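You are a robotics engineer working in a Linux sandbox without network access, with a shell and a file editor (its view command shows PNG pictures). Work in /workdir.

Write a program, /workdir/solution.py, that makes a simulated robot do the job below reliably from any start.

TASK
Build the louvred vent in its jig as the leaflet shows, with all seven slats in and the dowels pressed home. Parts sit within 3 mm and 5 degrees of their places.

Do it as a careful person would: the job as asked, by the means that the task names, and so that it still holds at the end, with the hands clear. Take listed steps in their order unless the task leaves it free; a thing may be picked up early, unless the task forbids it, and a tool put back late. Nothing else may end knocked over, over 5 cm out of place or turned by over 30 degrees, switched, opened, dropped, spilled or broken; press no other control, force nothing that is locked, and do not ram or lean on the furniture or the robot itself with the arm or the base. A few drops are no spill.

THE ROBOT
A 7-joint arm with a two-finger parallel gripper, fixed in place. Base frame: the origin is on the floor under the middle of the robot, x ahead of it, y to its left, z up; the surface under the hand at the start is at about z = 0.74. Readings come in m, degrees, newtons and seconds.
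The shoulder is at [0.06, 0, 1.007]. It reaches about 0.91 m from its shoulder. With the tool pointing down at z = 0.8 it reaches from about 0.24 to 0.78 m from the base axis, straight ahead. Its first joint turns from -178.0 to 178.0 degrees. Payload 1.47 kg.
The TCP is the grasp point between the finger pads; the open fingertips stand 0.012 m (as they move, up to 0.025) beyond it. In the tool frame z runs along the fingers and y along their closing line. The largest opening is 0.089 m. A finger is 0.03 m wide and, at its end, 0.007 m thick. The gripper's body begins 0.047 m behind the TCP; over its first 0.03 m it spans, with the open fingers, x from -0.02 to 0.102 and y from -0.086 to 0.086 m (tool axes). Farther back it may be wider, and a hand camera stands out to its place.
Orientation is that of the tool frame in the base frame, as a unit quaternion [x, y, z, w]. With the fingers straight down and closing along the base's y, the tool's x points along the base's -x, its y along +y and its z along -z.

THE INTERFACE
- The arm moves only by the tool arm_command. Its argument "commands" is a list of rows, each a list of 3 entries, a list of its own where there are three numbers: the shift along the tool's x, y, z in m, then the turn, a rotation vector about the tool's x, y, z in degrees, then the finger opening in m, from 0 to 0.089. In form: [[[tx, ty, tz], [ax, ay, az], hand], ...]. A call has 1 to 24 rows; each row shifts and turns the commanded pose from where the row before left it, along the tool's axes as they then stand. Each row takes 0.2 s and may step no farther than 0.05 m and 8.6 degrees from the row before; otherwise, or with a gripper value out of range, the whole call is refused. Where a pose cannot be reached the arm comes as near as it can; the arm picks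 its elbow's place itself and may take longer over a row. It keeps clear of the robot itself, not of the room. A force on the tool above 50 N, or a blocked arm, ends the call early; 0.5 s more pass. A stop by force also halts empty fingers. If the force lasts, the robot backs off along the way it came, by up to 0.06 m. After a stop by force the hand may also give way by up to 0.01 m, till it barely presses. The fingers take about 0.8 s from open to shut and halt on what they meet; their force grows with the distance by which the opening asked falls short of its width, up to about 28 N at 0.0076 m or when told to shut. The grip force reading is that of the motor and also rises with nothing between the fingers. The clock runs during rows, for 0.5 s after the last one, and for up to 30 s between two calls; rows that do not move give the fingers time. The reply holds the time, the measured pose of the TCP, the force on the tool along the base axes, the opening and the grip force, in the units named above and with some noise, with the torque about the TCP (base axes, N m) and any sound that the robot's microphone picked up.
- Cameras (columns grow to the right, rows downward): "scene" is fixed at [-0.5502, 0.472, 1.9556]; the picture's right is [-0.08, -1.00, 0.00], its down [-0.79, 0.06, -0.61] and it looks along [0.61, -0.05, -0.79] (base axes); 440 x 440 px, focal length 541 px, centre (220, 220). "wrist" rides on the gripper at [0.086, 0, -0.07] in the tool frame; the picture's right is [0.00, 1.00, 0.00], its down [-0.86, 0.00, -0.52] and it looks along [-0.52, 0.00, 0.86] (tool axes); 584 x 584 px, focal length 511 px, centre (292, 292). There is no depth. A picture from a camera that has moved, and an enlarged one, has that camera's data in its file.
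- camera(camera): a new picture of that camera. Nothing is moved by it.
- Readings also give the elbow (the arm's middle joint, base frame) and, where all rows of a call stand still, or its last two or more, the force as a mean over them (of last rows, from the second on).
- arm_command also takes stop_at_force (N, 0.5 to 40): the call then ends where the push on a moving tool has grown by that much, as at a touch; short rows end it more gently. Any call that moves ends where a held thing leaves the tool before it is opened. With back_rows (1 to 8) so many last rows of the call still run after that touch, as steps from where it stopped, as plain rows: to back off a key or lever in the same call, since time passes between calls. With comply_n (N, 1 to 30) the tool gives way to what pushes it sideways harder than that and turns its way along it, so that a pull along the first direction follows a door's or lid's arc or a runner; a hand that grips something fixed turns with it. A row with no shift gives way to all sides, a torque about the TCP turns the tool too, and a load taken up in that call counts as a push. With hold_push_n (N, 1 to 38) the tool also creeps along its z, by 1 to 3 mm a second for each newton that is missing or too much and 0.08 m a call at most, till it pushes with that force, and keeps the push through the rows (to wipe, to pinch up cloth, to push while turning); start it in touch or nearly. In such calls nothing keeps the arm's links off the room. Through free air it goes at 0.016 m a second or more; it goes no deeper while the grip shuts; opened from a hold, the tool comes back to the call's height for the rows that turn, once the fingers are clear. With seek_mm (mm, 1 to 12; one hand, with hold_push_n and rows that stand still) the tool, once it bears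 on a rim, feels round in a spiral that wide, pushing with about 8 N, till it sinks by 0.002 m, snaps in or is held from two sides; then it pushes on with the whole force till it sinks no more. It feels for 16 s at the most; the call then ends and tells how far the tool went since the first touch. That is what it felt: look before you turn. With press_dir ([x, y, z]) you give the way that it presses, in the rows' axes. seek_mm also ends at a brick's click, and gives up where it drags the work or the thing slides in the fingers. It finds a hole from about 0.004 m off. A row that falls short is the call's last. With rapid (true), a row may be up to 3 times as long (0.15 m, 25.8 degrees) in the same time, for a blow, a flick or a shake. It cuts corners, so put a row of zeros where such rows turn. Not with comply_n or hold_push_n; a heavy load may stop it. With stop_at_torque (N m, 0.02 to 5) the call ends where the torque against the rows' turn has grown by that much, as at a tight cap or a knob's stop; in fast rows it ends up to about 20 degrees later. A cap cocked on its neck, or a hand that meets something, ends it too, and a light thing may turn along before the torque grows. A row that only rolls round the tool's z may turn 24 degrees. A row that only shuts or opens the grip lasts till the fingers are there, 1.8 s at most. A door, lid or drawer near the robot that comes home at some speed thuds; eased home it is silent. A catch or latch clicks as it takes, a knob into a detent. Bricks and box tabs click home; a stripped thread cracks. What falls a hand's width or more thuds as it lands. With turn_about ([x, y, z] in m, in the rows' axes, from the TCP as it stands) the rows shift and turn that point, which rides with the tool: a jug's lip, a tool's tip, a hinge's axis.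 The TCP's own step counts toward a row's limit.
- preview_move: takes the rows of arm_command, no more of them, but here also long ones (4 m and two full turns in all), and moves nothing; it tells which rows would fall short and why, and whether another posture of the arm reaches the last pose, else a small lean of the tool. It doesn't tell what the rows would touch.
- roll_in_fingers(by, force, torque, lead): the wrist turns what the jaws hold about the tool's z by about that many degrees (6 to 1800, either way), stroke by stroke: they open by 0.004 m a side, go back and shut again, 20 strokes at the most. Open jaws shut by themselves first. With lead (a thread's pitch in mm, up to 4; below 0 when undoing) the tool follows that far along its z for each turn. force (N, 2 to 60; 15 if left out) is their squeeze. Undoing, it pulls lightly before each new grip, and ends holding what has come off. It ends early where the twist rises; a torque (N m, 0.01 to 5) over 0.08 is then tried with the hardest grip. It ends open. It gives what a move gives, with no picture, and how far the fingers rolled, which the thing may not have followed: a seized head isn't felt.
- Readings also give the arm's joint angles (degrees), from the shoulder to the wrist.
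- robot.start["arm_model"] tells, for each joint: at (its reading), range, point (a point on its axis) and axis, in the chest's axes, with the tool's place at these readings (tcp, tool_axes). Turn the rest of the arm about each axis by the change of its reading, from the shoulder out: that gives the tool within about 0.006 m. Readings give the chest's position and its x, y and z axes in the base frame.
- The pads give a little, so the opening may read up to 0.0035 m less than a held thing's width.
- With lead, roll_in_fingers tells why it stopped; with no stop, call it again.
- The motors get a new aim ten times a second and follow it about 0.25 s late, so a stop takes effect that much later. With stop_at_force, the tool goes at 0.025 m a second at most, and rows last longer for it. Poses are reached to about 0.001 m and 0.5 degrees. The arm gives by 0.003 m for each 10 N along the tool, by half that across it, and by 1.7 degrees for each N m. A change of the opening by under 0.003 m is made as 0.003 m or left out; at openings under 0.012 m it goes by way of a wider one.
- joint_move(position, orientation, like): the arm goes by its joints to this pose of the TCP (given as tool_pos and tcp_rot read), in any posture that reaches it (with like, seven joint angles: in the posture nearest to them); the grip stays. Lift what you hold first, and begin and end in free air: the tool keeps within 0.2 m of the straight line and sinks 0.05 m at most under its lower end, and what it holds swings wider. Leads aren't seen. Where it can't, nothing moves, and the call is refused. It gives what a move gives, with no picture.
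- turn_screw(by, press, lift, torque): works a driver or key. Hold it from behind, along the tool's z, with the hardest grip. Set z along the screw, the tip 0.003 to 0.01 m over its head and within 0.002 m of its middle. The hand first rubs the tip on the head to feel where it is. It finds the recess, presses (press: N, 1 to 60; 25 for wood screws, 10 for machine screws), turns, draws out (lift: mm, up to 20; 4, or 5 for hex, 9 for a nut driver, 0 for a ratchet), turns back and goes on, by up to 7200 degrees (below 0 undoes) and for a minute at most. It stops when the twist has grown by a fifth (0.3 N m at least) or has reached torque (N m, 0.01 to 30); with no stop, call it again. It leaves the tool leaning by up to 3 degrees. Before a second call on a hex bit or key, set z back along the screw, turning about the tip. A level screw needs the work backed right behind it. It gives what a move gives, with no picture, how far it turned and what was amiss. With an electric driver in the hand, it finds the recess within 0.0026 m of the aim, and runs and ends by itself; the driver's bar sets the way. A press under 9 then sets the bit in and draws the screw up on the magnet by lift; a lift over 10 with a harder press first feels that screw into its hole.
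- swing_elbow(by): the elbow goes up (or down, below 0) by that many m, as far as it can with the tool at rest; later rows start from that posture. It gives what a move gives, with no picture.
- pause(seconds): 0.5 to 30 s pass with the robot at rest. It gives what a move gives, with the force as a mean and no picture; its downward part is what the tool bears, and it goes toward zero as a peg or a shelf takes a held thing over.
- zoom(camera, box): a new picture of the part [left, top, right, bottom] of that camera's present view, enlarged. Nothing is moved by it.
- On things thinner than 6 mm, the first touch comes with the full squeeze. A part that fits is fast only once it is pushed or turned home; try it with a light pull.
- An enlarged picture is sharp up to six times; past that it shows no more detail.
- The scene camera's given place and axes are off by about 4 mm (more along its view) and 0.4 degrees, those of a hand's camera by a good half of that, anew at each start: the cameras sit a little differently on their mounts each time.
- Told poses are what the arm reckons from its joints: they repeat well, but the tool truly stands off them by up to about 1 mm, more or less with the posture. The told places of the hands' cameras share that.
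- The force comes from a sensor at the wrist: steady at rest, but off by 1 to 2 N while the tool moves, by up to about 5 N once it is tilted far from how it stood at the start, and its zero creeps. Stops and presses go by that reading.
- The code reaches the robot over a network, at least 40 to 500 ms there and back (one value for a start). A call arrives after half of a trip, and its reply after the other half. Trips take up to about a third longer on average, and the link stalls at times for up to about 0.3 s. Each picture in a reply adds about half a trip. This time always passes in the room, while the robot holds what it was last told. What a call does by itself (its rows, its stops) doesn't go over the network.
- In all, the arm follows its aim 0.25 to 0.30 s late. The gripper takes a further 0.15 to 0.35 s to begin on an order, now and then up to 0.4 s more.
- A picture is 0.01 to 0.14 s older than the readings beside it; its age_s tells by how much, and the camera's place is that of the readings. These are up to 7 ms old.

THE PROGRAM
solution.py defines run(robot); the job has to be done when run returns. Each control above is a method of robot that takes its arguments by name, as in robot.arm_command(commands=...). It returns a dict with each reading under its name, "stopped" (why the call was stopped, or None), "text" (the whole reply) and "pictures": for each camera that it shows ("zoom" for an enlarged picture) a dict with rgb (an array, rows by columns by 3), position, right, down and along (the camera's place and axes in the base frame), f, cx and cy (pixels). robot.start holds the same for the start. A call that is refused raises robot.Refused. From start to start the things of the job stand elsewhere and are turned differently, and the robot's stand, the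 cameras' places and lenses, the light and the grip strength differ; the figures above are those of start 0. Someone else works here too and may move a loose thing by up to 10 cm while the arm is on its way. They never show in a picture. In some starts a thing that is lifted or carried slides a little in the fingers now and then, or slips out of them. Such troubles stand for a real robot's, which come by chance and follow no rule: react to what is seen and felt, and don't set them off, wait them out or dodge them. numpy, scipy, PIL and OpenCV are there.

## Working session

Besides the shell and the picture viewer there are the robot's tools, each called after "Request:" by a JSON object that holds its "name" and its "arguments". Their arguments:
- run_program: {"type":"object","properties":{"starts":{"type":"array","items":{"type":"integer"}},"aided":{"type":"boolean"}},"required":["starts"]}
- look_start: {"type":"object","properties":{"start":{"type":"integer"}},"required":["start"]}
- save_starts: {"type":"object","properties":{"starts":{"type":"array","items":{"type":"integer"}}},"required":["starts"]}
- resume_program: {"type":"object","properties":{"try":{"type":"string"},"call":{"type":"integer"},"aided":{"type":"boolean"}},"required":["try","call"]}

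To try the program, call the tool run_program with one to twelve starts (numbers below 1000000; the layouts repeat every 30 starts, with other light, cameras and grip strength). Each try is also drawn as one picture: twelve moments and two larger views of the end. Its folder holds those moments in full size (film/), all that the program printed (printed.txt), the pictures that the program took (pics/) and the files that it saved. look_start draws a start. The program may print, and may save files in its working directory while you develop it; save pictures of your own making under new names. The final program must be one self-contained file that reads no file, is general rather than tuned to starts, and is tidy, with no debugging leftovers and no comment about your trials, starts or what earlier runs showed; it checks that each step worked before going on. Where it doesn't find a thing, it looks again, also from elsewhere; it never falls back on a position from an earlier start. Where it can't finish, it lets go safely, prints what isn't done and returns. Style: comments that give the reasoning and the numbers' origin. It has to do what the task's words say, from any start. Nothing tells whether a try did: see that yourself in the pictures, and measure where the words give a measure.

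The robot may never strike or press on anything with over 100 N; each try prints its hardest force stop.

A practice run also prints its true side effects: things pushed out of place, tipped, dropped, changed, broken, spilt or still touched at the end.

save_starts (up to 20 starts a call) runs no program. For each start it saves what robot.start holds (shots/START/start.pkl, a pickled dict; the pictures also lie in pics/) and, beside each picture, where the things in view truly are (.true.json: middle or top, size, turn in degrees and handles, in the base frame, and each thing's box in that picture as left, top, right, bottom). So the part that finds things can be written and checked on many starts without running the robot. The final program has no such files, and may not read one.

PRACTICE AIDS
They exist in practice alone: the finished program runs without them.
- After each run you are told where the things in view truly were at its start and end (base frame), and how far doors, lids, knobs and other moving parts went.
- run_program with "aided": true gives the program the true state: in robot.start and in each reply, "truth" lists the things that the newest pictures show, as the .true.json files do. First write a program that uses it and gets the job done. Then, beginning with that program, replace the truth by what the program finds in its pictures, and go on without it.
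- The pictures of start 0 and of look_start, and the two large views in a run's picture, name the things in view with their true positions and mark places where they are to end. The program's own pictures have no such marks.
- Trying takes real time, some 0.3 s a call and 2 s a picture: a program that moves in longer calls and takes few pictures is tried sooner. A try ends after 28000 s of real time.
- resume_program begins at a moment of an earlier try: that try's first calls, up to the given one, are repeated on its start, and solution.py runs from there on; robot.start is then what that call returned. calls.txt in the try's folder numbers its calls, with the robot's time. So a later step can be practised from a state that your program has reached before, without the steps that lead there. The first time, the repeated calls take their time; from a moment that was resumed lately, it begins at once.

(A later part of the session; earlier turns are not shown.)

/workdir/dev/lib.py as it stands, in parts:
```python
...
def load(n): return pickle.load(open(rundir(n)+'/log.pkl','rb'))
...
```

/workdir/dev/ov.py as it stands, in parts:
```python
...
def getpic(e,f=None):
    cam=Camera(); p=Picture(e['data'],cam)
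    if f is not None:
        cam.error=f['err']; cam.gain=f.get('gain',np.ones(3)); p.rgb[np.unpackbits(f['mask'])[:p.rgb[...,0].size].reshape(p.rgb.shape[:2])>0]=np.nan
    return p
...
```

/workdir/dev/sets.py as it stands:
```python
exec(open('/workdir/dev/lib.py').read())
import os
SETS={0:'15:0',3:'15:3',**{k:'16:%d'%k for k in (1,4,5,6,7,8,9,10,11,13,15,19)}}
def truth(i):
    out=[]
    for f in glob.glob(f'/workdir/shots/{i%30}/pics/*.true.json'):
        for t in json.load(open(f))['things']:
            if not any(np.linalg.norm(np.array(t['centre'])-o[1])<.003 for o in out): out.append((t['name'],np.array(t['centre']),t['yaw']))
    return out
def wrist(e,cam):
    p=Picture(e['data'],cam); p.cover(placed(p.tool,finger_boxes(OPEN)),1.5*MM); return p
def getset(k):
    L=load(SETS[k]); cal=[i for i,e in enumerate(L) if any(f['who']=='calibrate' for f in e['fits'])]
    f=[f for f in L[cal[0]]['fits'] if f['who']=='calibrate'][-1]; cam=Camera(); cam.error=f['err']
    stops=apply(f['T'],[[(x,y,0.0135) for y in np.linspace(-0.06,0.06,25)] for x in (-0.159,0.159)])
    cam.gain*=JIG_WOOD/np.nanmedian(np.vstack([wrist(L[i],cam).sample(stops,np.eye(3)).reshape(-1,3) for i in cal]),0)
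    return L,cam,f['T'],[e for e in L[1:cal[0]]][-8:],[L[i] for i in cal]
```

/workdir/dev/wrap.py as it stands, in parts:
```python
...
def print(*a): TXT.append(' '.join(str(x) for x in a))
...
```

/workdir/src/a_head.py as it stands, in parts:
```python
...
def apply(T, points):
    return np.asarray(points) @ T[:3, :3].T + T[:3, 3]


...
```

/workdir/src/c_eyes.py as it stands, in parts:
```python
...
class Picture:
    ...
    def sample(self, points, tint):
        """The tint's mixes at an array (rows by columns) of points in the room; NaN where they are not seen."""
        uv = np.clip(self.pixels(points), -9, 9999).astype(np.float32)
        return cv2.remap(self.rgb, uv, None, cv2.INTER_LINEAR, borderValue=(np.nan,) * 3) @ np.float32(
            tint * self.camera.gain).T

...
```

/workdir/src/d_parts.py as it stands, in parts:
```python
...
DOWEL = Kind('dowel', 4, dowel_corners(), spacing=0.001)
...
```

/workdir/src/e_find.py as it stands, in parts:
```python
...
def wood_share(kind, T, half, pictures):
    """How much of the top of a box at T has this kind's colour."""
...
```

```bash
cd /workdir && cat > /tmp/t1.py <<'E'
exec(open('dev/ov.py').read().split("if __name__")[0])
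L=load('41:120')
for i in (62,72,86,100):
    e=L[i]
    for f in e['fits']:
        if f['who']=='see_part':
            p=getpic(e,f); T=f['T']; half=DOWEL.half
            u, v = np.meshgrid(np.linspace(-0.9, 0.9, 30), [-0.4, 0.14, 0.4])
            rgb=p.sample(apply(T,np.dstack([u,v,np.ones_like(u)])*half),np.eye(3)).reshape(-1,3)
            r,g,b=(rgb+1).T
            print(i,wood_share(DOWEL,T,half,[p]),np.nanmedian(rgb,0),np.nanmedian((g-b)/(g+b)),np.nanmedian((r-g)/(r+g)))
E
OMP_NUM_THREADS=1 python /tmp/t1.py; cat src/d_parts.py | sed -n 1,260p
```

```text
62 0.7777777777777778 [80.2232 55.9229 33.8532] 0.23592371 0.17249525
72 0.5333333333333333 [81.3697 54.9048 30.6552] 0.2661397 0.18450847
86 0.7777777777777778 [82.5665 56.8136 35.4982] 0.23486245 0.16856869
100 0.5222222222222223 [81.8713 55.6132 31.8464] 0.25888819 0.18273014


# ---------------------------------------------------------------------------- the kit
# All sizes were measured in close pictures of the parts. A part's frame lies in its middle, with
# x along its length, y across its thickness and z up as it is built in.

PLATE = 0.012                                  # the jig's plate above the bench
JAMB_Y = 0.082                                 # a jamb's middle; the jig leaves it 1 mm each way
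SOCKET_X = 0.131                               # the dovetail sockets
MOUTHS = -0.114 + 0.031 * np.arange(7)         # where the grooves break through a jamb's top
HOLE_X, HOLE_Y, HOLE_DEPTH = 0.105, 0.0036, 0.017
SLOTS = 0.031 * np.arange(-3, 4)               # the slat block's slots
SLOT_FLOOR = 0.008                             # how high a slat stands in its slot
HALF_TURNS = [np.eye(4), turn('z', 180), turn('x', 180), turn('y', 180)]


def chamfered(half, by):
    return np.vstack([CORNERS * (np.array(half) - by * (1 - np.eye(3)[axis])) for axis in range(3)])


def mirrored(edges, axis):
    return edges * (1 - 2 * np.eye(3)[axis])


def all_corners(edges):
    edges = np.vstack([edges, mirrored(edges, 0)])
    return np.vstack([edges, mirrored(edges, 1)])


def jamb_top(side):
    """The top of the left jamb (side 1, its grooves face -y) or of its mirror image."""
    notches = [(x, 0.00545, 0.00545) for x in MOUTHS] + [(x, 0.0059, 0.0078) for x in (-SOCKET_X, SOCKET_X)]
    outline = [(0.15, -0.012), (0.15, 0.012), (-0.15, 0.012), (-0.15, -0.012)]
    for x, mouth, back in sorted(notches):
        outline += [(x - mouth, -0.012), (x - back, -0.005), (x + back, -0.005), (x + mouth, -0.012)]
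    edges = np.vstack([face_edges(outline, 0.023)] + [hole_edges(x, HOLE_Y, 0.023, 0.0052) for x in (-HOLE_X, HOLE_X)])
    return edges if side > 0 else mirrored(edges, 1)


def jamb_mouths(side):
    """The grooves' mouths in a jamb's top, which tell left from right and which way round it is."""
    top = jamb_top(side)
    return top[(np.abs(top[:, 0, 0]) < 0.121) & (np.abs(top[:, 0, 1] * side + 0.008) < 0.0035)]


def jamb_marks(side):
    """All that tells a jamb's faces apart: the mouths and holes in its top, and the grooves in its side."""
    grooves = [face_edges([(x - 0.00545, 0.023), (x + 0.00545, 0.023), (x + 0.0414, -0.013), (x + 0.036, -0.0184)], 0.012)
               for x in MOUTHS]
    top = jamb_top(1)
    edges = np.vstack([top[(np.abs(top[:, 0, 0]) < 0.121) & (np.abs(top[:, 0, 1]) < 0.0115)],
                       moved(turn('x', 90), np.vstack(grooves)[::3])])
    return edges if side > 0 else mirrored(edges, 1)


def rail_top():
    """The tails and their shoulders are tapered by 1.5 mm, so the top face is that much smaller."""
    end = np.array([(0.0681, -0.009), (0.0681, -0.0034), (0.0751, -0.0057), (0.0751, 0.0057), (0.0681, 0.0034),
                    (0.0681, 0.009)])
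    return face_edges(np.vstack([end, -end]), 0.023, 0.002)


def strip_top():
    return np.vstack([face_edges(rectangle((-0.15, 0.15), (-0.017, 0.017)), 0.007)]
                     + [hole_edges(x, 0, 0.007, 0.0054) for x in (-HOLE_X, HOLE_X)])


def dowel_corners():
    angles = np.linspace(0, 2 * np.pi, 16, endpoint=False)
    return np.array([(end * x, radius * np.cos(a), radius * np.sin(a)) for a in angles for end in (-1, 1)
                     for x, radius in ((0.016, 0.0033), (0.0142, 0.005))])


class Kind:
    """A sort of thing. The corners span its body; top holds the edges of a top face that stands out from the sides."""

    def __init__(self, name, count, corners, red=False, top=None, twins=HALF_TURNS, spacing=0.003):
        self.name, self.count, self.half, self.red = name, count, corners.max(0), red
        self.twins = twins   # the turns after which it is the same again
        self.tint = RED if red else PALE
        self.outline = hull_edges(corners, spacing)
        self.edges = self.outline if top is None else np.vstack([top, self.outline[self.outline[:, 3, 2] < 0.99]])
        self.close = balanced(self.edges, 2)   # the edges for close pictures
        self.points = box_outline([(np.eye(4), self.half)], 0.006)


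JAMB_HALF, SLAT_HALF = (0.15, 0.012, 0.023), (0.0765, 0.0035, 0.025)
JAMBS = {side: Kind(name, 1, CORNERS * JAMB_HALF, True, jamb_top(side), twins=[np.eye(4)])
         for side, name in ((1, 'left jamb'), (-1, 'right jamb'))}
JAMB_SIDES = {kind: side for side, kind in JAMBS.items()}
RAIL = Kind('end rail', 2, np.vstack([CORNERS * half for half in (
    (0.0681, 0.009, 0.023), (0.0696, 0.009, 0.019), (0.0751, 0.0057, 0.023), (0.0766, 0.0072, 0.019))]), True, rail_top())
STRIP = Kind('cover strip', 2, CORNERS * (0.15, 0.017, 0.007), True, strip_top())
DOWEL = Kind('dowel', 4, dowel_corners(), spacing=0.001)
SLAT = Kind('slat', 7, chamfered(SLAT_HALF, 1.3 * MM), spacing=0.002)
SLAT.tint = LIT + PALE
SLAT_TOP = SLAT.edges[SLAT.edges[:, 0, 2] > 0.018]   # what shows of it between its neighbours
SLAT_UPRIGHT = np.abs(SLAT.edges[:, 1, 2]) > 0.9
SLAT.close = np.vstack([SLAT.edges[SLAT_UPRIGHT],
                        balanced(SLAT.edges[~SLAT_UPRIGHT & (crosswise(SLAT.edges) | (SLAT.edges[:, 0, 2] > 0))], 8)])
# The crease between its lit top and its darker end grain shows even where it is not on the outline.
SLAT_CREASE = (SLAT.close[:, 3, 2] > 0.7) & (np.abs(SLAT.close[:, 4, 0]) > 0.99)
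SLAT.close[SLAT_CREASE, 4] = -SLAT.close[SLAT_CREASE, 3]
SLAT_BLOCK = Kind('slat block', 1, CORNERS * (0.045, 0.108, 0.012))
DOWEL_BLOCK = Kind('dowel block', 1, CORNERS * (0.075, 0.02, 0.01))
PARTS = [*JAMBS.values(), STRIP, RAIL, SLAT, DOWEL]
KINDS = PARTS + [SLAT_BLOCK, DOWEL_BLOCK]

# The jig: side blocks, and end stops with a filler between the jambs. Its screw heads lie flush
# with the blocks and look the same from all sides, so they serve to measure the camera's mounting.
JIG_BOXES = ([box((-0.165, 0.165), (-0.110, 0.110), (-PLATE, 0))]
             + [box((a * 0.080, a * 0.140), (b * 0.095, b * 0.113), (0, 0.0135)) for a in (-1, 1) for b in (-1, 1)]
             + [box((a * 0.151, a * 0.167), (-0.099, 0.099), (0, 0.0135)) for a in (-1, 1)]
             + [box((a * 0.140, a * 0.151), (-0.069, 0.069), (0, 0.0135)) for a in (-1, 1)])
END_STOP = np.array([(0.140, -0.069), (0.151, -0.069), (0.151, -0.099), (0.167, -0.099), (0.167, 0.099),
                     (0.151, 0.099), (0.151, 0.069), (0.140, 0.069)])
JIG_RIMS = np.vstack([face_edges(END_STOP, 0), face_edges(-END_STOP, 0),
                      all_corners(face_edges(rectangle((0.080, 0.140), (0.095, 0.113)), 0))])
JIG_RIM_Z = 0.012
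JIG_SCREWS = all_corners(np.vstack([hole_edges(x, y, 0.0135, 0.0034) for x, y in ((0.159, 0.082), (0.110, 0.104))]))

JIG_WOOD = np.array([205, 180, 135])   # the end stops' colour, to which the pictures are balanced

# The jig is fixed to a bench in a corner of the room. In the jig's frame, as measured in pictures from above:
BENCH = ((-0.205, 0.485), (-0.62, 0.62))
WALLS = [box((0.49, 0.7), (-0.8, 1.2), (0, 0.9)), box((-0.8, 0.5), (-0.8, -0.63), (0, 0.9))]
AREA = ((-0.28, 0.48), (-0.62, 0.66))   # where to search; things may stick out over the free edges

# The leaflet is an A3 sheet on an easel; its frame lies in the middle of its foot, x to the back.
SHEET = turn('y', -60)
LEAFLET_EDGES = moved(SHEET, face_edges(rectangle((0, 0.3), (-0.21, 0.21)), 0))
LEAFLET_BOXES = (placed(SHEET, [box((0, 0.305), (-0.212, 0.212), (-0.01, 0.002))])
                 + [box((0.15, 0.2), (-0.212, 0.212), (-0.004, 0.265)), box((0, 0.2), (-0.212, 0.212), (-0.004, 0.004))])
```

```bash
cd /workdir && cat src/f_plan.py
```

```text
# ---------------------------------------------------------------------------- planning

SPARE = 0.010        # the fingers come in this much wider than a part
LET_GO = 0.006       # and open by this much to let go of it
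ROOM = 0.0015        # the least gap between the hand and anything else


class Room:
    """What the hand has to keep clear of: things and walls as boxes, and the bench under them."""

    def __init__(self, things, walls, level):
        self.boxes, self.walls, self.level = things + walls, walls, level
        self.points = box_outline(things, 0.006)

    def gap(self, T, hand):
        corners = apply(inv(T), self.points)
        corners = corners[((corners > hand.points.min(0) - 0.02) & (corners < hand.points.max(0) + 0.02)).all(1)]
        return min(gap(apply(T, hand.points), self.boxes), gap(corners, hand.boxes) if len(corners) else 1)

    def clear(self, T, hand):
        """The gap for work at T. The bench's height is known best, and a wall has to leave room to open and turn."""
        if hand.lowest(T) < self.level or gap(apply(T, BODY_POINTS), self.walls) < 0.04:
            return -1
        return self.gap(T, hand)


@functools.cache
def close_edges(kind, roll):
    """A kind's edges for close pictures from the side that this roll turns up, in that side's frame."""
    return moved(turn('x', -roll), balanced(kind.outline, 4)) if roll else kind.close


class Grip:
    """A way to hold a thing, with the pads' lowest corner `depth` under its top.

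    The hand is turned by `yaw` against the thing; at 0 the fingers close along its y and the camera is
    on its +x side. The pads lie `offset` from its middle toward the camera's side. `lean` tips the fingers
    that way, which lifts the camera. With a `roll` about its length, another of its faces counts as its top.
    `cost` ranks the grips of one kind.
    """

    def __init__(self, kind, cost, offset, lean, depth, yaw, roll):
        self.cost, self.lean, self.face, self.edges = cost, lean, turn('x', roll), close_edges(kind, roll)
        self.way = self.face[:3, 2]
        self.half = half = np.abs(kind.half @ self.face[:3, :3])
        self.width = 2 * half[0 if yaw % 180 else 1]
        self.loose = max(self.width + LET_GO, 0.0125)   # narrower openings go by way of a wider one
        a = np.radians(lean)
        tips = shift(offset + PAD * np.cos(a) * np.clip(lean / 45, -1, 1), 0, half[2] - depth + PAD * abs(np.sin(a)))
        self.tool = self.face @ turn('z', yaw) @ tips @ DOWN @ turn('y', lean) @ shift(z=-tip(self.width))
        self.pivot = apply(turn('z', yaw), (offset, 0, half[2] - depth / 2))   # in the face's frame


def grips(kind, choices, yaws=(0, 180), rolls=(0,)):
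    """choices are (cost, offset, lean, depth) in mm and degrees; those that bring the palm too near are left out."""
    every = [Grip(kind, cost, offset * MM, lean, depth * MM, yaw, roll)
             for cost, offset, lean, depth in choices for yaw in yaws for roll in rolls]
    return [grip for grip in every if gap(apply(grip.tool, BODY_POINTS), [(np.eye(4), kind.half)]) > 0]


def carrying(kind, offsets, depths, rolls=(0,)):
    """Grips that only have to carry a thing; the best is upright, deep and over the middle."""
    return grips(kind, [(abs(offset) / max(offsets) + abs(lean) / 30 + i / 2, offset, lean, depth)
                        for offset in sorted({*offsets, *(-offset for offset in offsets)})
                        for i, depth in enumerate(depths) for lean in (0, 15, -15, 30, -30, 45, 60)], rolls=rolls)


# A dowel close by the jig, or far off and lying crosswise, can only be taken by its ends.
CARRYING_GRIPS = {
    **{kind: carrying(kind, (0, 30, 60, 90), (28, 18)) for kind in JAMBS.values()},
    RAIL: carrying(RAIL, (0, 20, 40, 58), (28, 14)),
    SLAT: carrying(SLAT, (0, 25, 50), (18,)),
    DOWEL: carrying(DOWEL, (0, 9), (9.2, 8.2)) + grips(DOWEL, [(1.2, offset, 0, 9.2) for offset in (20, -20)]) + grips(
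        DOWEL, [(0.8, 0, 0, 9.2), (1.1, 11, 0, 9.2), (1.1, -11, 0, 9.2), (1.4, 2, 20, 9.2), (1.4, -2, -20, 9.2),
                (1.8, 0, 33, 9.2), (2.3, 0, 45, 9.2), (2.8, 2, 60, 9.2), (3, 0, 0, 8.2)], yaws=(90, 270)),
    STRIP: carrying(STRIP, (0, 40, 80), (11.5,)),
}

# For parts that have fallen over. The shallower grips stay above the jig's plate or a strip close by.
FALLEN_GRIPS = {
    **{kind: carrying(kind, (0, 30, 70), (20, 8.5), (90, 270)) + carrying(kind, (0, 30, 70), (28, 18), (180,))
       for kind in JAMBS.values()},
    RAIL: carrying(RAIL, (0, 25, 55), (15, 8), (90, 270)),
    SLAT: carrying(SLAT, (0, 25, 50, 70), (11, 6.2, 5.3), (90, 270)) + carrying(SLAT, (0, 25, 50, 70), (12, 7), (0, 180)),
    DOWEL: [],
    STRIP: carrying(STRIP, (0, 40, 80), (28, 18), (90, 270)),
}

# A strip too far off for any grip is raked in: the open fingers lean over it and come down behind it.
RAKES = grips(STRIP, [(lean / 30, 41, lean, 10.5) for lean in (25, 35, 45, 55)], yaws=(90, 270))

# Grips for building in. The camera sees about 80 mm ahead of the pads, so rails, slats and strips
# are held such that an end or a hole is in view. A lying dowel is taken by one end with the hand
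# leaning 60 degrees, which leaves it leaning 30 degrees the other way once the dowel stands up.
FITTING_GRIPS = {
    **{kind: CARRYING_GRIPS[kind] for kind in JAMBS.values()},
    RAIL: grips(RAIL, [(cost + i / 2, offset, lean, depth) for i, depth in enumerate((28, 20)) for cost, offset, lean
                            in ((0, 0, 15), (0.4, 15, 0), (0.6, 0, 30), (1.2, 35, -12), (1.5, -10, 45))]),
    SLAT: grips(SLAT, [(lean / 50 + abs(aside) / 20, max(0, 12 - lean) + aside, lean, 13 + lean / 10)
                            for lean in (0, 15, 23, 30, 35, 40, 50, 60) for aside in (0, 15, -15)[:2 + (lean > 20)]]),
    DOWEL: grips(DOWEL, [(abs(lean - 60) / 10, -7, lean, 9.2) for lean in (60, 55, 63)]),
    STRIP: grips(STRIP, [(abs(offset) / 50 + lean / 50, offset, lean, 11.5) for offset, lean in
                              ((40, 0), (65, 0), (90, 0), (22, 15), (45, 15), (8, 30), (35, 30))]),
}


# Ways into the guides, in mm: a shift toward the end on the camera's side, a shift across, and how far that end and
# the other are past the guides' rim. A jamb or a slat has 1 mm of play or less, so one end goes in first with room
# to spare and then guides the other. A slat meets its groove's lower wall 7.7 mm before the sharp lip of the upper
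# one, so it passes the first on the far side and then leans on it to pass the lip.
JAMB_ENTRY = [(-3, 0, -4, -12), (-3, 0, 5, -3), (1, 0, 5, -3), (1, 0, 5, 5), (0, 0, 7, 7)]
SLAT_ENTRY = [(-4, -1, -4, -10), (-4, -1, 4, -2), (0.8, -1, 4, -2), (0.8, -1, 4, 4), (0, 1, 4, 4), (0, 1, 11.5, 11.5)]
PLAIN_ENTRY = [(0, 0, -4, -4), (0, 0, 7, 7)]
# After a miss the part is aimed anew: higher, as it may have slid down in the fingers, and then off to each side by
# a little more than its play (mm along, across, up).
AIMS = [(0, 0, 0), (0, 0, 2), (1.5, 0, 0), (-1.5, 0, 0), (0, 1.4, 1), (0, -1.4, 0), (3, 0, 0), (-3, 0, 0)]
# A dowel's chamfer finds its hole from 1.9 mm off (mm toward the camera, and aside).
DOWEL_AIMS = [(0, 0), (-2.4, 0), (2.4, 0), (0, 2.2), (0, -2.2), (-4.6, 0), (4.6, 0)]
SLOT_AIMS = [0, 2.2, -2.2, 4.4, -4.4, 6.6, -6.6]   # and so does a slat's with a slot of its block


class Seat:
    """Where a part belongs. It goes in along the frame's -z and first meets its guides `travel` before home.

    `lies` are its possible poses in that frame. The hand takes it in at least to `least` before
    home, and at most to `most`, with a push of no more than `push`. From `tight` before home on it may sit fast.
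    """

    def __init__(self, name, kind, frame, lies, travel, entry=PLAIN_ENTRY, least=0.0, most=0.0, push=14, tight=0.0):
        self.name, self.kind, self.frame, self.lies = name, kind, frame, lies
        self.travel, self.entry, self.least, self.most, self.push, self.tight = travel, entry, least, most, push, tight

    def stations(self, ahead, up):
        """The entry, begun `up` mm higher, as moves in the seat's frame.

        ahead is 1 if the camera is on the frame's +x side, else -1.
        """
        half, entry = self.kind.half, np.array(self.entry, float)
        entry[:-1, 2:] -= up
        return [shift(ahead * along, across, self.travel - (lead + trail) / 2 - half[2])
                @ turn('y', np.degrees(ahead * (lead - trail) / (2 * half[0]))) @ shift(z=half[2])
                for along, across, lead, trail in entry * MM]

    def foot(self, T):
        """The level, along the way in, of the foremost corner of a part at T."""
        return apply(inv(self.frame) @ T, CORNERS * self.kind.half)[:, 2].min()

    def backed(self, T, by):
        return shift(*self.frame[:3, 2] * by) @ T

    def error(self, T):
        """How far a part at T is from home: along the way in, across it, and in degrees."""
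        offset = apply(inv(self.frame), T[:3, 3])
        if self.kind is DOWEL:
            angle = np.degrees(np.arccos(min(1, abs(T[:3, 0] @ self.frame[:3, 2]))))
        else:
            angle = min(apart(self.frame @ self.lies[0] @ twin, T)[1] for twin in self.kind.twins)
        return offset[2], np.linalg.norm(offset[:2]), angle

    def guides(self, T):
        """Whether a part at T is in so far that it can be left to itself or pressed home."""
        along, across, angle = self.error(T)
        return along < self.least + 0.003 and across < 0.004 and angle < (12 if self.kind is DOWEL else 2.5)


class Planner:
    def __init__(self, kinematics):
        self.kinematics = kinematics

    def posture(self, T, room):
        """Joint angles for T with the forearm clear of the room, or None."""
        q = self.kinematics.solve(T)
        if q is None or gap(self.kinematics.link_points(q), room.boxes) < 0.05:
            return None
        return q

    def stand(self, T, way, room, hand):
        """The cost of having the hand at T, which it leaves along `way`, and the posture there."""
        q = self.posture(T, room)
        if q is None or self.kinematics.solve_from(raised(T, 0.03), q) is None:
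            return np.inf, None
        least = min(room.clear(shift(*by * way) @ T, hand) for by in (0, 0.01, 0.025))
        if least < ROOM:
            return np.inf, None
        return self.kinematics.strain(q) + max(0, 0.006 - least) / 0.004, q

    def lookout(self, T, way, room):
        """A pose 65 mm from T along `way` for the open hand, a little aside where reach or room ask for it; or None."""
        inward = self.kinematics.bearing(T[:3, 3]) + 180
        for by, aside in [(0, 0), *itertools.product((0.02, 0.04), (0, 45, -45, 90, -90, 180))]:
            over = shift(*by * turn('z', inward + aside)[:3, 0] + 0.065 * way) @ T
            if self.posture(over, room) is not None and room.gap(over, bare_hand(OPEN)) > 0.012:
                return over
        return None

    def release(self, seat, T, room, grip, least=ROOM):
        """How far before home the hand has to let go, T being its pose with the part at home."""
        for short in np.arange(seat.most, seat.least + 1e-6, 1.5 * MM):
            if room.clear(seat.backed(T, short), bare_hand(grip.loose)) >= least:
                return short
        return None

    def takes(self, thing, choices, room):
        """(cost, grip, posture) for each grip that the hand can take on the thing, by the grips' rank."""
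        for grip in sorted(choices, key=lambda grip: grip.cost):
            T, way = thing.pose @ grip.tool, thing.pose[:3, :3] @ grip.way
            if T[2, 2] < -0.3:   # fingers that point farther up would take the wrist down to the bench
                cost, q = self.stand(T, way, room, bare_hand(grip.width + SPARE + 2 * thing.play))
                if q is not None and self.lookout(T, way, room) is not None:
                    yield grip.cost + cost, grip, q

    def transfer(self, takes, seat, room):
        """The best (cost, grip, lie) to bring a thing to the seat, or None."""
        best, best_cost = None, np.inf
        for take_cost, grip, start in takes:
            if grip.cost >= best_cost:
                break
            for lie in seat.lies:
                T = seat.frame @ lie @ grip.tool
                q = self.posture(seat.backed(T, seat.least), room) if take_cost < best_cost and T[2, 2] < -0.3 else None
                if q is None:
                    continue
                cost = take_cost + self.kinematics.strain(q) + abs(q[6] - start[6]) / 400
                if cost >= best_cost or self.kinematics.solve_from(raised(seat.backed(T, seat.travel), 0.04), q) is None:
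                    continue
                short = self.release(seat, T, room, grip)
                if short is not None and cost + (short - seat.most) / 0.006 < best_cost:
                    best_cost = cost + (short - seat.most) / 0.006
                    best = best_cost, grip, lie
        return best

    def shifted(self, T, q, by, bend=15):
        """T shifted by that vector, or by as much of it as the joints allow, and the posture there."""
        for part in (1, 0.75, 0.5, 0.25)[:4 * by.any()]:
            solved = self.kinematics.solve_from(shift(*part * by) @ T, q, bend)
            if solved is not None:
                return shift(*part * by) @ T, solved
        return T, q

    def leg(self, start, goal, room, hand, height):
        """From over start to over goal in an even sweep of the joints, at the lowest clear level `height` or more up.

        start and goal are (pose, posture). Returns the poses on the way, or None.
        """
        kinematics = self.kinematics
        ends = [(kinematics.bearing(T[:3, 3]), kinematics.radius(T[:3, 3])) for T, _ in (start, goal)]
        for level in room.level + height + np.array([0, 0.015, 0.03, 0.05, 0.08, 0.12, 0.17, 0.22, 0.27]):
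            def lifted(T, q):
                return self.shifted(T, q, UP * max(0, level - hand.lowest(T)))

            (A, qa), (B, qb) = lifted(*start), lifted(*goal)
            count = int(max(np.abs(qb - qa).max() / 6.5, apart(A, B)[0] / 0.035, apart(A, B)[1] / 7.5)) + 1
            sweep = []
            for q, (bearing, radius) in zip(np.linspace(qa, qb, count + 1)[1:-1], np.linspace(*ends, count + 1)[1:]):
                T = kinematics.forward(q)[0]
                if hand.loaded:   # a turning wrist would swing the load out over the bench's edge, so keep it on an arc
                    T, q = self.shifted(T, q, apply(flat(*kinematics.shoulder[:2], T[2, 3], bearing), (radius, 0, 0)) - T[:3, 3])
                T, q = lifted(T, q)
                if (room.gap(T, hand) < 0.012 or hand.lowest(T) < room.level + 0.03
                        or gap(kinematics.link_points(q), room.boxes) < 0.045):
                    break
                sweep.append(T)
            else:
                if count == 1 or min(room.gap(T, hand) for T in (A, B)) > 0.008:
                    # The arm lags its aim and would cut the corners without a still row at each.
                    return [A, A, *sweep, B, B]
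        return None

    def swing(self, start, goal, room, hand):
        """Postures that lead from start to goal at one pose; or just start, if that is near enough or there is no way.

        Between two postures the hand strays from its pose, by some centimetres for a wide swing of the elbow.
        So the steps are short enough for it to keep half of its room and, near the work, its height.
        """
        kinematics = self.kinematics
        T = kinematics.forward(start)[0]
        least, lowest = room.gap(T, hand) / 2, min(hand.lowest(T) - 0.003, room.level + 0.15)

        def clear(a, b):
            for q in np.linspace(a, b, int(np.abs(b - a).max() / 4) + 3):
                strayed = kinematics.forward(q)[0]
                if (room.gap(strayed, hand) < least or hand.lowest(strayed) < lowest
                        or gap(kinematics.link_points(q), room.boxes) < 0.045):
                    return False
            return True

        for count in (1, 2, 4, 8) * int(np.abs(goal - start).max() > 12):
            steps = [kinematics.solve_from(T, q, bend=0) for q in np.linspace(start, goal, count + 1)[1:]]
            if all(q is not None for q in steps) and all(clear(a, b) for a, b in zip([start] + steps, steps)):
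                return steps
        return [start]

    def drawn_in(self, T):
        """The hand at T's bearing and at an easy reach, fingers down, as (pose, posture)."""
        shoulder = self.kinematics.shoulder
        T = flat(*shoulder[:2], max(T[2, 3], shoulder[2] - 0.1), self.kinematics.bearing(T[:3, 3])) @ shift(0.4) @ DOWN
        return T, self.kinematics.solve(T)

    def route(self, start, goal, room, hand, height):
        """Poses from start to goal, both (pose, posture), or None. The hand may have to be drawn in to pass the leaflet."""
        for vias in ([], [start], [goal], [start, goal]):
            stops = [start] + [self.drawn_in(T) for T, _ in vias] + [goal]
            if all(q is not None for _, q in stops):
                legs = [self.leg(a, b, room, hand, height) for a, b in zip(stops, stops[1:])]
                if all(legs):
                    return sum(legs, []) + [goal[0]]
        return None
```

```bash
cd /workdir && cat dev/f2.py; cat dev/mk.py; ls runs | tail -50 | tr '\n' ' '; ls runs/041_start120; grep -n "STEP 3 " -A40 runs/041_start104/log.txt | cut -c1-200 | head -70
```

```text
import sys; A=sys.argv[1:]; sys.argv=sys.argv[:1]
exec(open('/workdir/dev/f1.py').read())
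def boxes_for(b,kind):
    known=b.loose+list(b.built.values())
    alike = boxes_of(thing for thing in known if thing.kind.red == kind.red)+placed(b.leaflet, LEAFLET_BOXES)
    unlike = boxes_of(thing for thing in known if thing.kind.red != kind.red) + placed(b.jig, JIG_BOXES[:1])
    (unlike if kind.red else alike).extend(placed(b.jig, JIG_BOXES[1:])); return alike,unlike
def vmap(v):
    p,val,_=v; im=np.nan_to_num(p.rgb[::2,::2]).astype(np.uint8).copy(); m=val[1:-1,1:-1]; im[m==1]=(0,255,0); im[m==0]=im[m==0]//2+np.uint8([0,0,100]); return im
if __name__=='__main__' and A:
    run,state,idx,kind=eval(A[0]); b=builder(run,state); L=load(run); pics=[wrist(L[i],b.camera) for i in idx]
    lo=Leftovers(pics,kind.red,b.bench,*boxes_for(b,kind))
    show(vcat([hcat([np.nan_to_num(p.rgb[::2,::2]).astype(np.uint8) for p in pics]),hcat([vmap(v) for v in lo.views])]))
    for p in pics:
        rgb=p.sample(apply(b.jig,[[(x,0,0) for x in (-0.05,0,0.05)]]),np.eye(3)).reshape(-1,3); print(rgb.round())
import sys,glob,pickle
# mk.py final | mk.py first last [run]
src=''.join(open(f).read() for f in sorted(glob.glob('/workdir/src/*.py')))
if sys.argv[1]!='final':
    first,last=int(sys.argv[1]),int(sys.argv[2]); st=None
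    if len(sys.argv)>3:
        r=sys.argv[3].split(':'); d=glob.glob('/workdir/runs/%03d_start%s'%(int(r[0]),r[1] if r[1:] else '*'))[0]; st=open(d+'/state%d.pkl'%first,'rb').read(); print(d,'call',pickle.loads(st)['call'])
    src+=open('/workdir/dev/wrap.py').read()+'\nFIRST,LAST=%d,%d\nSTATE=%s\n'%(first,last,'pickle.loads(%r)'%st if st else None)
    src+=open(sys.argv[4]).read() if len(sys.argv)>4 else 'EXTRA=None\n'
open('/workdir/solution.py','w').write(src)
034_start44 034_start45 034_start60 034_start61 034_start67 034_start72 034_start76 034_start77 034_start78 034_start79 035_start100 035_start109 035_start62 035_start63 035_start64 035_start65 035_start66 035_start68 035_start69 035_start71 035_start73 035_start74 036_start101 036_start75 036_start90 036_start91 036_start92 036_start93 036_start94 036_start95 036_start96 036_start97 036_start98 036_start99 037_start94 038_start94 039_start94 040_start94 041_start102 041_start103 041_start104 041_start105 041_start106 041_start107 041_start108 041_start120 041_start121 041_start123 041_start124 041_start91 calls.txt
film
film.png
log.pkl
log.txt
pics
printed.txt
solution.py
state0.pkl
state1.pkl
state10.pkl
state11.pkl
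state12.pkl
state13.pkl
state13_1.pkl
state13_2.pkl
state14.pkl
state14_10.pkl
state14_11.pkl
state14_3.pkl
state14_4.pkl
state14_5.pkl
state14_6.pkl
state14_7.pkl
state14_8.pkl
state14_9.pkl
state17.pkl
state2.pkl
state3.pkl
state4.pkl
state5.pkl
state6.pkl
state7.pkl
state8.pkl
state9.pkl
stateS102.pkl
stateS111.pkl
stateS12.pkl
stateS120.pkl
stateS129.pkl
stateS138.pkl
stateS147.pkl
stateS156.pkl
stateS165.pkl
stateS64.pkl
stateS74.pkl
stateS88.pkl
123:STEP 3 far rail call 125 t 298.5 real 339
124-    at [312.2 284.  858.7  43.7] q [ 39   1   9 133   1  58   4] off [ 0.17 -0.08  0.26]
125-    close see_part pic 35 [0.75 0.3  0.   0.   0.   0.21]
126-    call 129 t 311.3 F [0.3, -0.3, -0.5] M [0.0, 0.06, 0.0] w 0.0276 
127-    call 131 t 315.2 F [0.4, -0.3, -1.1] M [0.01, 0.08, 0.0] w 0.0181 
128-  picked end rail grip [-36.31   0.    30.69   0.   168.     0.  ] cost 1.7 w 0.0181
129-    at [361.6 530.7 866.7 135. ] q [ 51  37  18  83 -24  68 -59] off [ 0.88 -0.61  0.02]
130-    grain 0.82 [ 5.64 -3.92  3.36]
131-    hold pic 36 True [ 5.78  0.19 -3.98  3.55]
132-    fit see_frame pic 36 d [-0.16  1.18  0.55  0.    0.   -0.  ] share 0.94 n 89
133-    call 134 t 324.1 F [0.4, -0.1, -0.6] M [-0.01, 0.05, 0.0] w 0.0181 
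134-    call 135 t 326.6 F [-0.2, -2.2, 5.3] M [-0.01, 0.19, 0.06] w 0.0181 
135-    grain 0.93 [-0.67  0.37  0.15]
136-    hold pic 37 True [-0.57 -0.09  0.44  0.16]
137-    seat error 42.7 1.7 0.6
138-  entered False aim (0, 0, 0) drift [ 0.95 -0.72  0.55 -0.  ]
139-    call 137 t 329.4 F [0.7, 0.2, 0.3] M [0.04, 0.07, -0.01] w 0.0181 
140-    call 138 t 331.1 F [0.6, 0.0, -1.0] M [-0.02, 0.09, -0.02] w 0.0181 
141-  backed out True
142-    grain 0.93 [ 1.77 -0.89 -0.3 ]
143-    hold pic 38 True [ 1.41  0.12 -0.79 -0.22]
144-    fit see_frame pic 38 d [-0.28  1.46  0.36  0.    0.    0.01] share 0.95 n 99
145-    call 141 t 337.1 F [0.5, 0.1, -0.8] M [-0.03, 0.07, -0.02] w 0.0181 
146-    call 142 t 338.1 F [0.4, 0.1, -0.8] M [-0.02, 0.06, -0.02] w 0.0181 
147-    call 143 t 340.9 F [0.2, -1.4, 4.1] M [-0.02, 0.18, 0.03] w 0.0181 
148-    grain 0.96 [-0.25  0.12  0.06]
149-    hold pic 39 True [-0.39 -0.04  0.26  0.09]
150-    seat error 42.3 0.8 0.4
151-  entered False aim (0, 0, 2) drift [ 1.23 -0.83  0.36  0.01]
152-    call 145 t 343.8 F [0.4, 0.2, -0.7] M [-0.06, 0.06, -0.01] w 0.0181 
153-    call 146 t 345.7 F [0.4, 0.0, -0.8] M [-0.02, 0.06, -0.01] w 0.0181 
154-  backed out True
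155-    grain 0.93 [ 1.45 -0.77 -0.32]
156-    hold pic 40 True [ 1.32 -0.14 -0.72 -0.21]
157-    fit see_frame pic 40 d [-0.13  1.18  0.3   0.    0.    0.01] share 0.95 n 100
158-    call 149 t 351.9 F [0.7, 0.0, -0.7] M [-0.03, 0.09, 0.0] w 0.0181 
159-    call 150 t 354.4 F [0.0, -2.0, 4.3] M [0.02, 0.17, 0.04] w 0.0181 
160-    grain 0.94 [-0.23  0.15  0.07]
161-    hold pic 41 True [-0.3   0.02  0.22  0.1 ]
162-    seat error 42.1 2.1 0.4
163-  entered False aim (1.5, 0, 0) drift [ 0.93 -0.73  0.3   0.01]
--
203:STEP 3 far rail call 195 t 440.6 real 535
204-    at [325.9 296.9 858.7  43.3] q [ 58   4 -10 129   2  58   3] off [-0.13  0.06 -0.08]
205-    close see_part pic 54 [0.59 0.45 0.   0.   0.   0.32]
206-    call 199 t 460.3 F [0.5, 0.2, -0.1] M [-0.06, 0.07, 0.01] w 0.0276 
207-    call 201 t 464.3 F [0.6, 0.1, -0.9] M [-0.04, 0.09, -0.01] w 0.0181 
208-  picked end rail grip [-36.31   0.    30.69   0.   168.     0.  ] cost 1.7 w 0.0181
209-    at [361.4 531.  866.8 135. ] q [ 62  36   3  83 -15  66 -63] off [ 0.06  0.17 -0.22]
210-    grain 0.80 [ 2.31 -1.34 -0.3 ]
211-    hold pic 55 True [ 2.33  0.4  -1.3  -0.42]
212-    fit see_frame pic 55 d [-0.24  1.14  0.72  0.    0.    0.01] share 0.90 n 85
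213-    call 204 t 473.3 F [0.3, -0.2, -0.9] M [0.01, 0.05, 0.02] w 0.0181 
214-    call 205 t 475.7 F [-0.9, -3.4, 7.8] M [-0.11, 0.23, 0.0] w 0.0181 
215-    grain 0.89 [-1.05  0.64  0.19]
216-    hold pic 56 True [-1.07 -0.07  0.73  0.03]
217-    seat error 44.7 1.7 0.3
218-  entered False aim (0, 0, 0) drift [ 0.97 -0.63  0.72  0.01]
219-    call 207 t 478.4 F [1.4, 0.7, 1.8] M [0.08, 0.09, 0.01] w 0.0181 
220-    call 208 t 480.1 F [0.5, -0.2, -0.8] M [0.01, 0.07, 0.0] w 0.0181 
221-  backed out True
222-    grain 0.89 [-0.44  0.32  0.07]
223-    hold pic 57 True [-0.74  0.13 -0.    0.4 ]
224-    fit see_frame pic 57 d [-0.27  1.08  0.64  0.    0.   -0.02] share 0.95 n 95
225-    call 211 t 486.1 F [0.5, 0.1, -0.7] M [-0.05, 0.08, 0.01] w 0.0181 
226-    call 212 t 488.7 F [0.7, -0.4, -1.2] M [-0.04, 0.07, 0.0] w 0.0181 
227-    call 213 t 492.8 F [0.9, -0.4, 1.2] M [-0.04, 0.09, 0.03] w 0.0181 
228-    grain 0.84 [ 0.72 -0.39 -0.15]
229-    hold pic 58 True [ 0.62 -0.11 -0.1  -0.62]
230-    seat error -0.3 1.0 0.6
```

```bash
cd /workdir && sed -n 163,203p runs/041_start104/log.txt | cut -c1-160; cat dev/f1.py; grep -h "entered" runs/03[3-6]_*/log.txt runs/041*/log.txt | grep -v dowel | awk '{print $2,$4,$5,$6}' | sort | uniq -c
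```

```text
  entered False aim (1.5, 0, 0) drift [ 0.93 -0.73  0.3   0.01]
    call 152 t 357.3 F [0.5, -0.1, -0.8] M [-0.01, 0.06, 0.01] w 0.0181 
    call 153 t 358.9 F [0.4, 0.1, -1.0] M [-0.03, 0.06, -0.01] w 0.0181 
  backed out True
    grain 0.90 [ 2.74 -1.48 -0.49]
    close see_hold pic 42 None
    hold pic 42 True [ 2.74  0.   -1.48 -0.49]
    fit see_frame pic 42 d [-0.12  1.28  0.4   0.    0.    0.02] share 0.95 n 104
    call 156 t 365.0 F [0.2, -0.1, -0.5] M [0.01, 0.03, 0.0] w 0.0181 
    call 157 t 367.5 F [-0.1, -1.5, 3.2] M [0.01, 0.11, 0.04] w 0.0181 
    call 158 t 370.0 F [0.2, -0.9, 0.4] M [-0.01, 0.07, 0.01] w 0.0181 stopped in row 8: the force on the tool changed by as much as was aske
    call 159 t 371.7 F [0.2, -0.9, 0.4] M [-0.04, 0.08, -0.01] w 0.0181 stopped in row 5: the force on the tool changed by as much as was aske
    grain 0.74 [ 2.01  4.32 15.74]
    hold pic 43 True [ 1.9  -0.02  4.09 14.76]
    seat error 24.7 3.7 14.5
  entered False aim (-1.5, 0, 0) drift [ 0.99 -0.81  0.4   0.02]
    call 161 t 374.7 F [0.6, -0.1, -1.0] M [-0.03, 0.09, -0.01] w 0.0181 
    call 162 t 378.0 F [0.1, 0.0, -0.8] M [-0.03, 0.01, 0.01] w 0.0181 
  backed out True
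Trouble: the far rail does not go in.
  recover call 162 w 0.0181 [340.8 555.3 892.6 134.7] [ 56.  40.  18.  74. -26.  76. -56.]
    call 167 t 386.1 F [0.0, 0.0, -0.9] M [-0.06, 0.04, 0.0] w 0.0181 
    call 168 t 387.2 F [0.1, 0.1, -1.1] M [-0.07, 0.05, 0.01] w 0.0181 
    at [323.8 295.  831.2  43.9] q [ 42  20   6 114   0  76   4] off [ 0.11  0.53 -0.14]
    grain 0.73 [ 7.49 -1.39 -0.99]
    close see_hold pic 45 None
    hold pic 45 True [ 7.49 -0.   -1.39 -0.99]
    call 172 t 396.4 F [0.5, 0.1, -0.5] M [-0.06, 0.1, 0.0] w 0.0181 stopped in row 21: the force on the tool changed by as much as was ask
  set down [ 285.8  258.3  763.  -136.1]
    call 176 t 403.7 F [0.1, 0.1, -0.3] M [-0.07, 0.06, 0.02] w 0.0239 
TAKE stock pic 46 ['end rail']
    at [ 500.6   38.5 1086.2    5. ] q [  5 -30   0 137   0  42   0] off [ 0.01  0.23 -0.51]
    at [ 679.3  206.6 1086.2   18.4] q [12 12  7 96 -2 42  1] off [-0.24 -0.27  0.04]
    at [ 489.2  391.4 1086.2   42.3] q [ 24  -3  18 112   1  39   0] off [-0.28 -0.13  0.02]
    at [ 311.5  215.5 1086.2   40.6] q [ 30 -56   7 151  10  53  -8] off [-0.05 -0.02  0.27]
    at [ 135.1  401.2 1086.2   79.4] q [ 80 -37  -1 142   0  44   0] off [-0.49  0.51  0.  ]
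    at [ 304.3  580.2 1086.2   67.1] q [ 71   7  -4 101   1  41  -1] off [ 0.26 -0.14  0.11]
    at [ 113.5  714.9 1081.3   85.7] q [84 20  2 90 -2 28  2] off [ 0.51 -0.36 -0.27]
    at [ -49.3  599.2 1086.2  100.3] q [ 90   3  11 106  -2  40   1] off [-0.02 -0.32  0.06]
STOCK [('cover strip', -10, 761, 747, -135), ('cover strip', 50, 664, 747, 48), ('end rail', 300, 272, 763, -137), ('dowel block', 573, 169, 750, 45), ('slat', 
STEP 3 far rail call 195 t 440.6 real 535
exec(open('/workdir/dev/sets.py').read())
def builder(run,state):
    d=pickle.load(open(rundir(run)+'/state%s.pkl'%state,'rb'))
    class R: start={**d['model'],'tcp_rot':[0,1,0,0],'tool_pos':[.3,0,1]}
    b=Builder(R()); K={k.name:k for k in KINDS}; th=lambda t:Thing(K[t[0]],*t[1:])
    b.camera.error,b.level,b.jig,b.leaflet=d['err'],d['level'],d['jig'],d['leaflet']; b.loose=[th(t) for t in d['loose']]; b.built={n:th(t) for n,t in d['built'].items()}
    b.camera.gain=d['gain']; return b
if __name__=='__main__' and len(sys.argv)>1:
  _ls=Leftovers.search
  def _search(s,half,guesses,anywhere=True):
    r=_ls(s,half,guesses,anywhere); print('    leftovers',len(s.views),'pics cover %.2f'%r[1],None if r[0] is None else (P4(r[0]),r[0][2,:3].round(2))); return r
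  Leftovers.search=_search
  ims=[]
  for run,state,idx in eval(sys.argv[1]):
    b=builder(run,state); L=load(run); pics=[wrist(L[i],b.camera) for i in idx]
    [setattr(t,'stray',True) for t in b.loose if t.kind is list(STEPS.values())[state][0]]
    b.survey=lambda:[]; b.look_round_part=lambda k,T:[]
    t=time.time(); b.take_stock([t.kind for t in b.loose if t.stray] or PARTS,pics); print(run,'%.1f s'%(time.time()-t),len(b.loose))
    for th in b.loose:
        if th.stray:
            print('  ',th.kind.name,P4(th.pose),th.pose[2,:3].round(2),[n for n in STEPS if STEPS[n][0] is th.kind and 'jamb' in n and b.seat(n).guides(th.pose)])
            p=min(pics,key=lambda p:np.linalg.norm(p.pixels(th.pose[:3,3])-292)); ims.append(overlay(p,[(th.kind.outline,th.pose)]))
  show(hcat(ims))
      1 False (-1.5, 0) drift
      5 False (-1.5, 0, 0)
      1 False (-3, 0) drift
      1 False (0, -1.4) drift
     10 False (0, 0) drift
     23 False (0, 0, 0)
     10 False (0, 0, 2)
      1 False (0, 1.4) drift
      2 False (0, 1.4, 1)
      2 False (1.5, 0) drift
      5 False (1.5, 0, 0)
      1 False (3, 0) drift
      1 True (-1.5, 0) drift
    258 True (0, 0) drift
    454 True (0, 0, 0)
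     10 True (0, 0, 2)
      1 True (1.5, 0) drift
      3 True (1.5, 0, 0)
```

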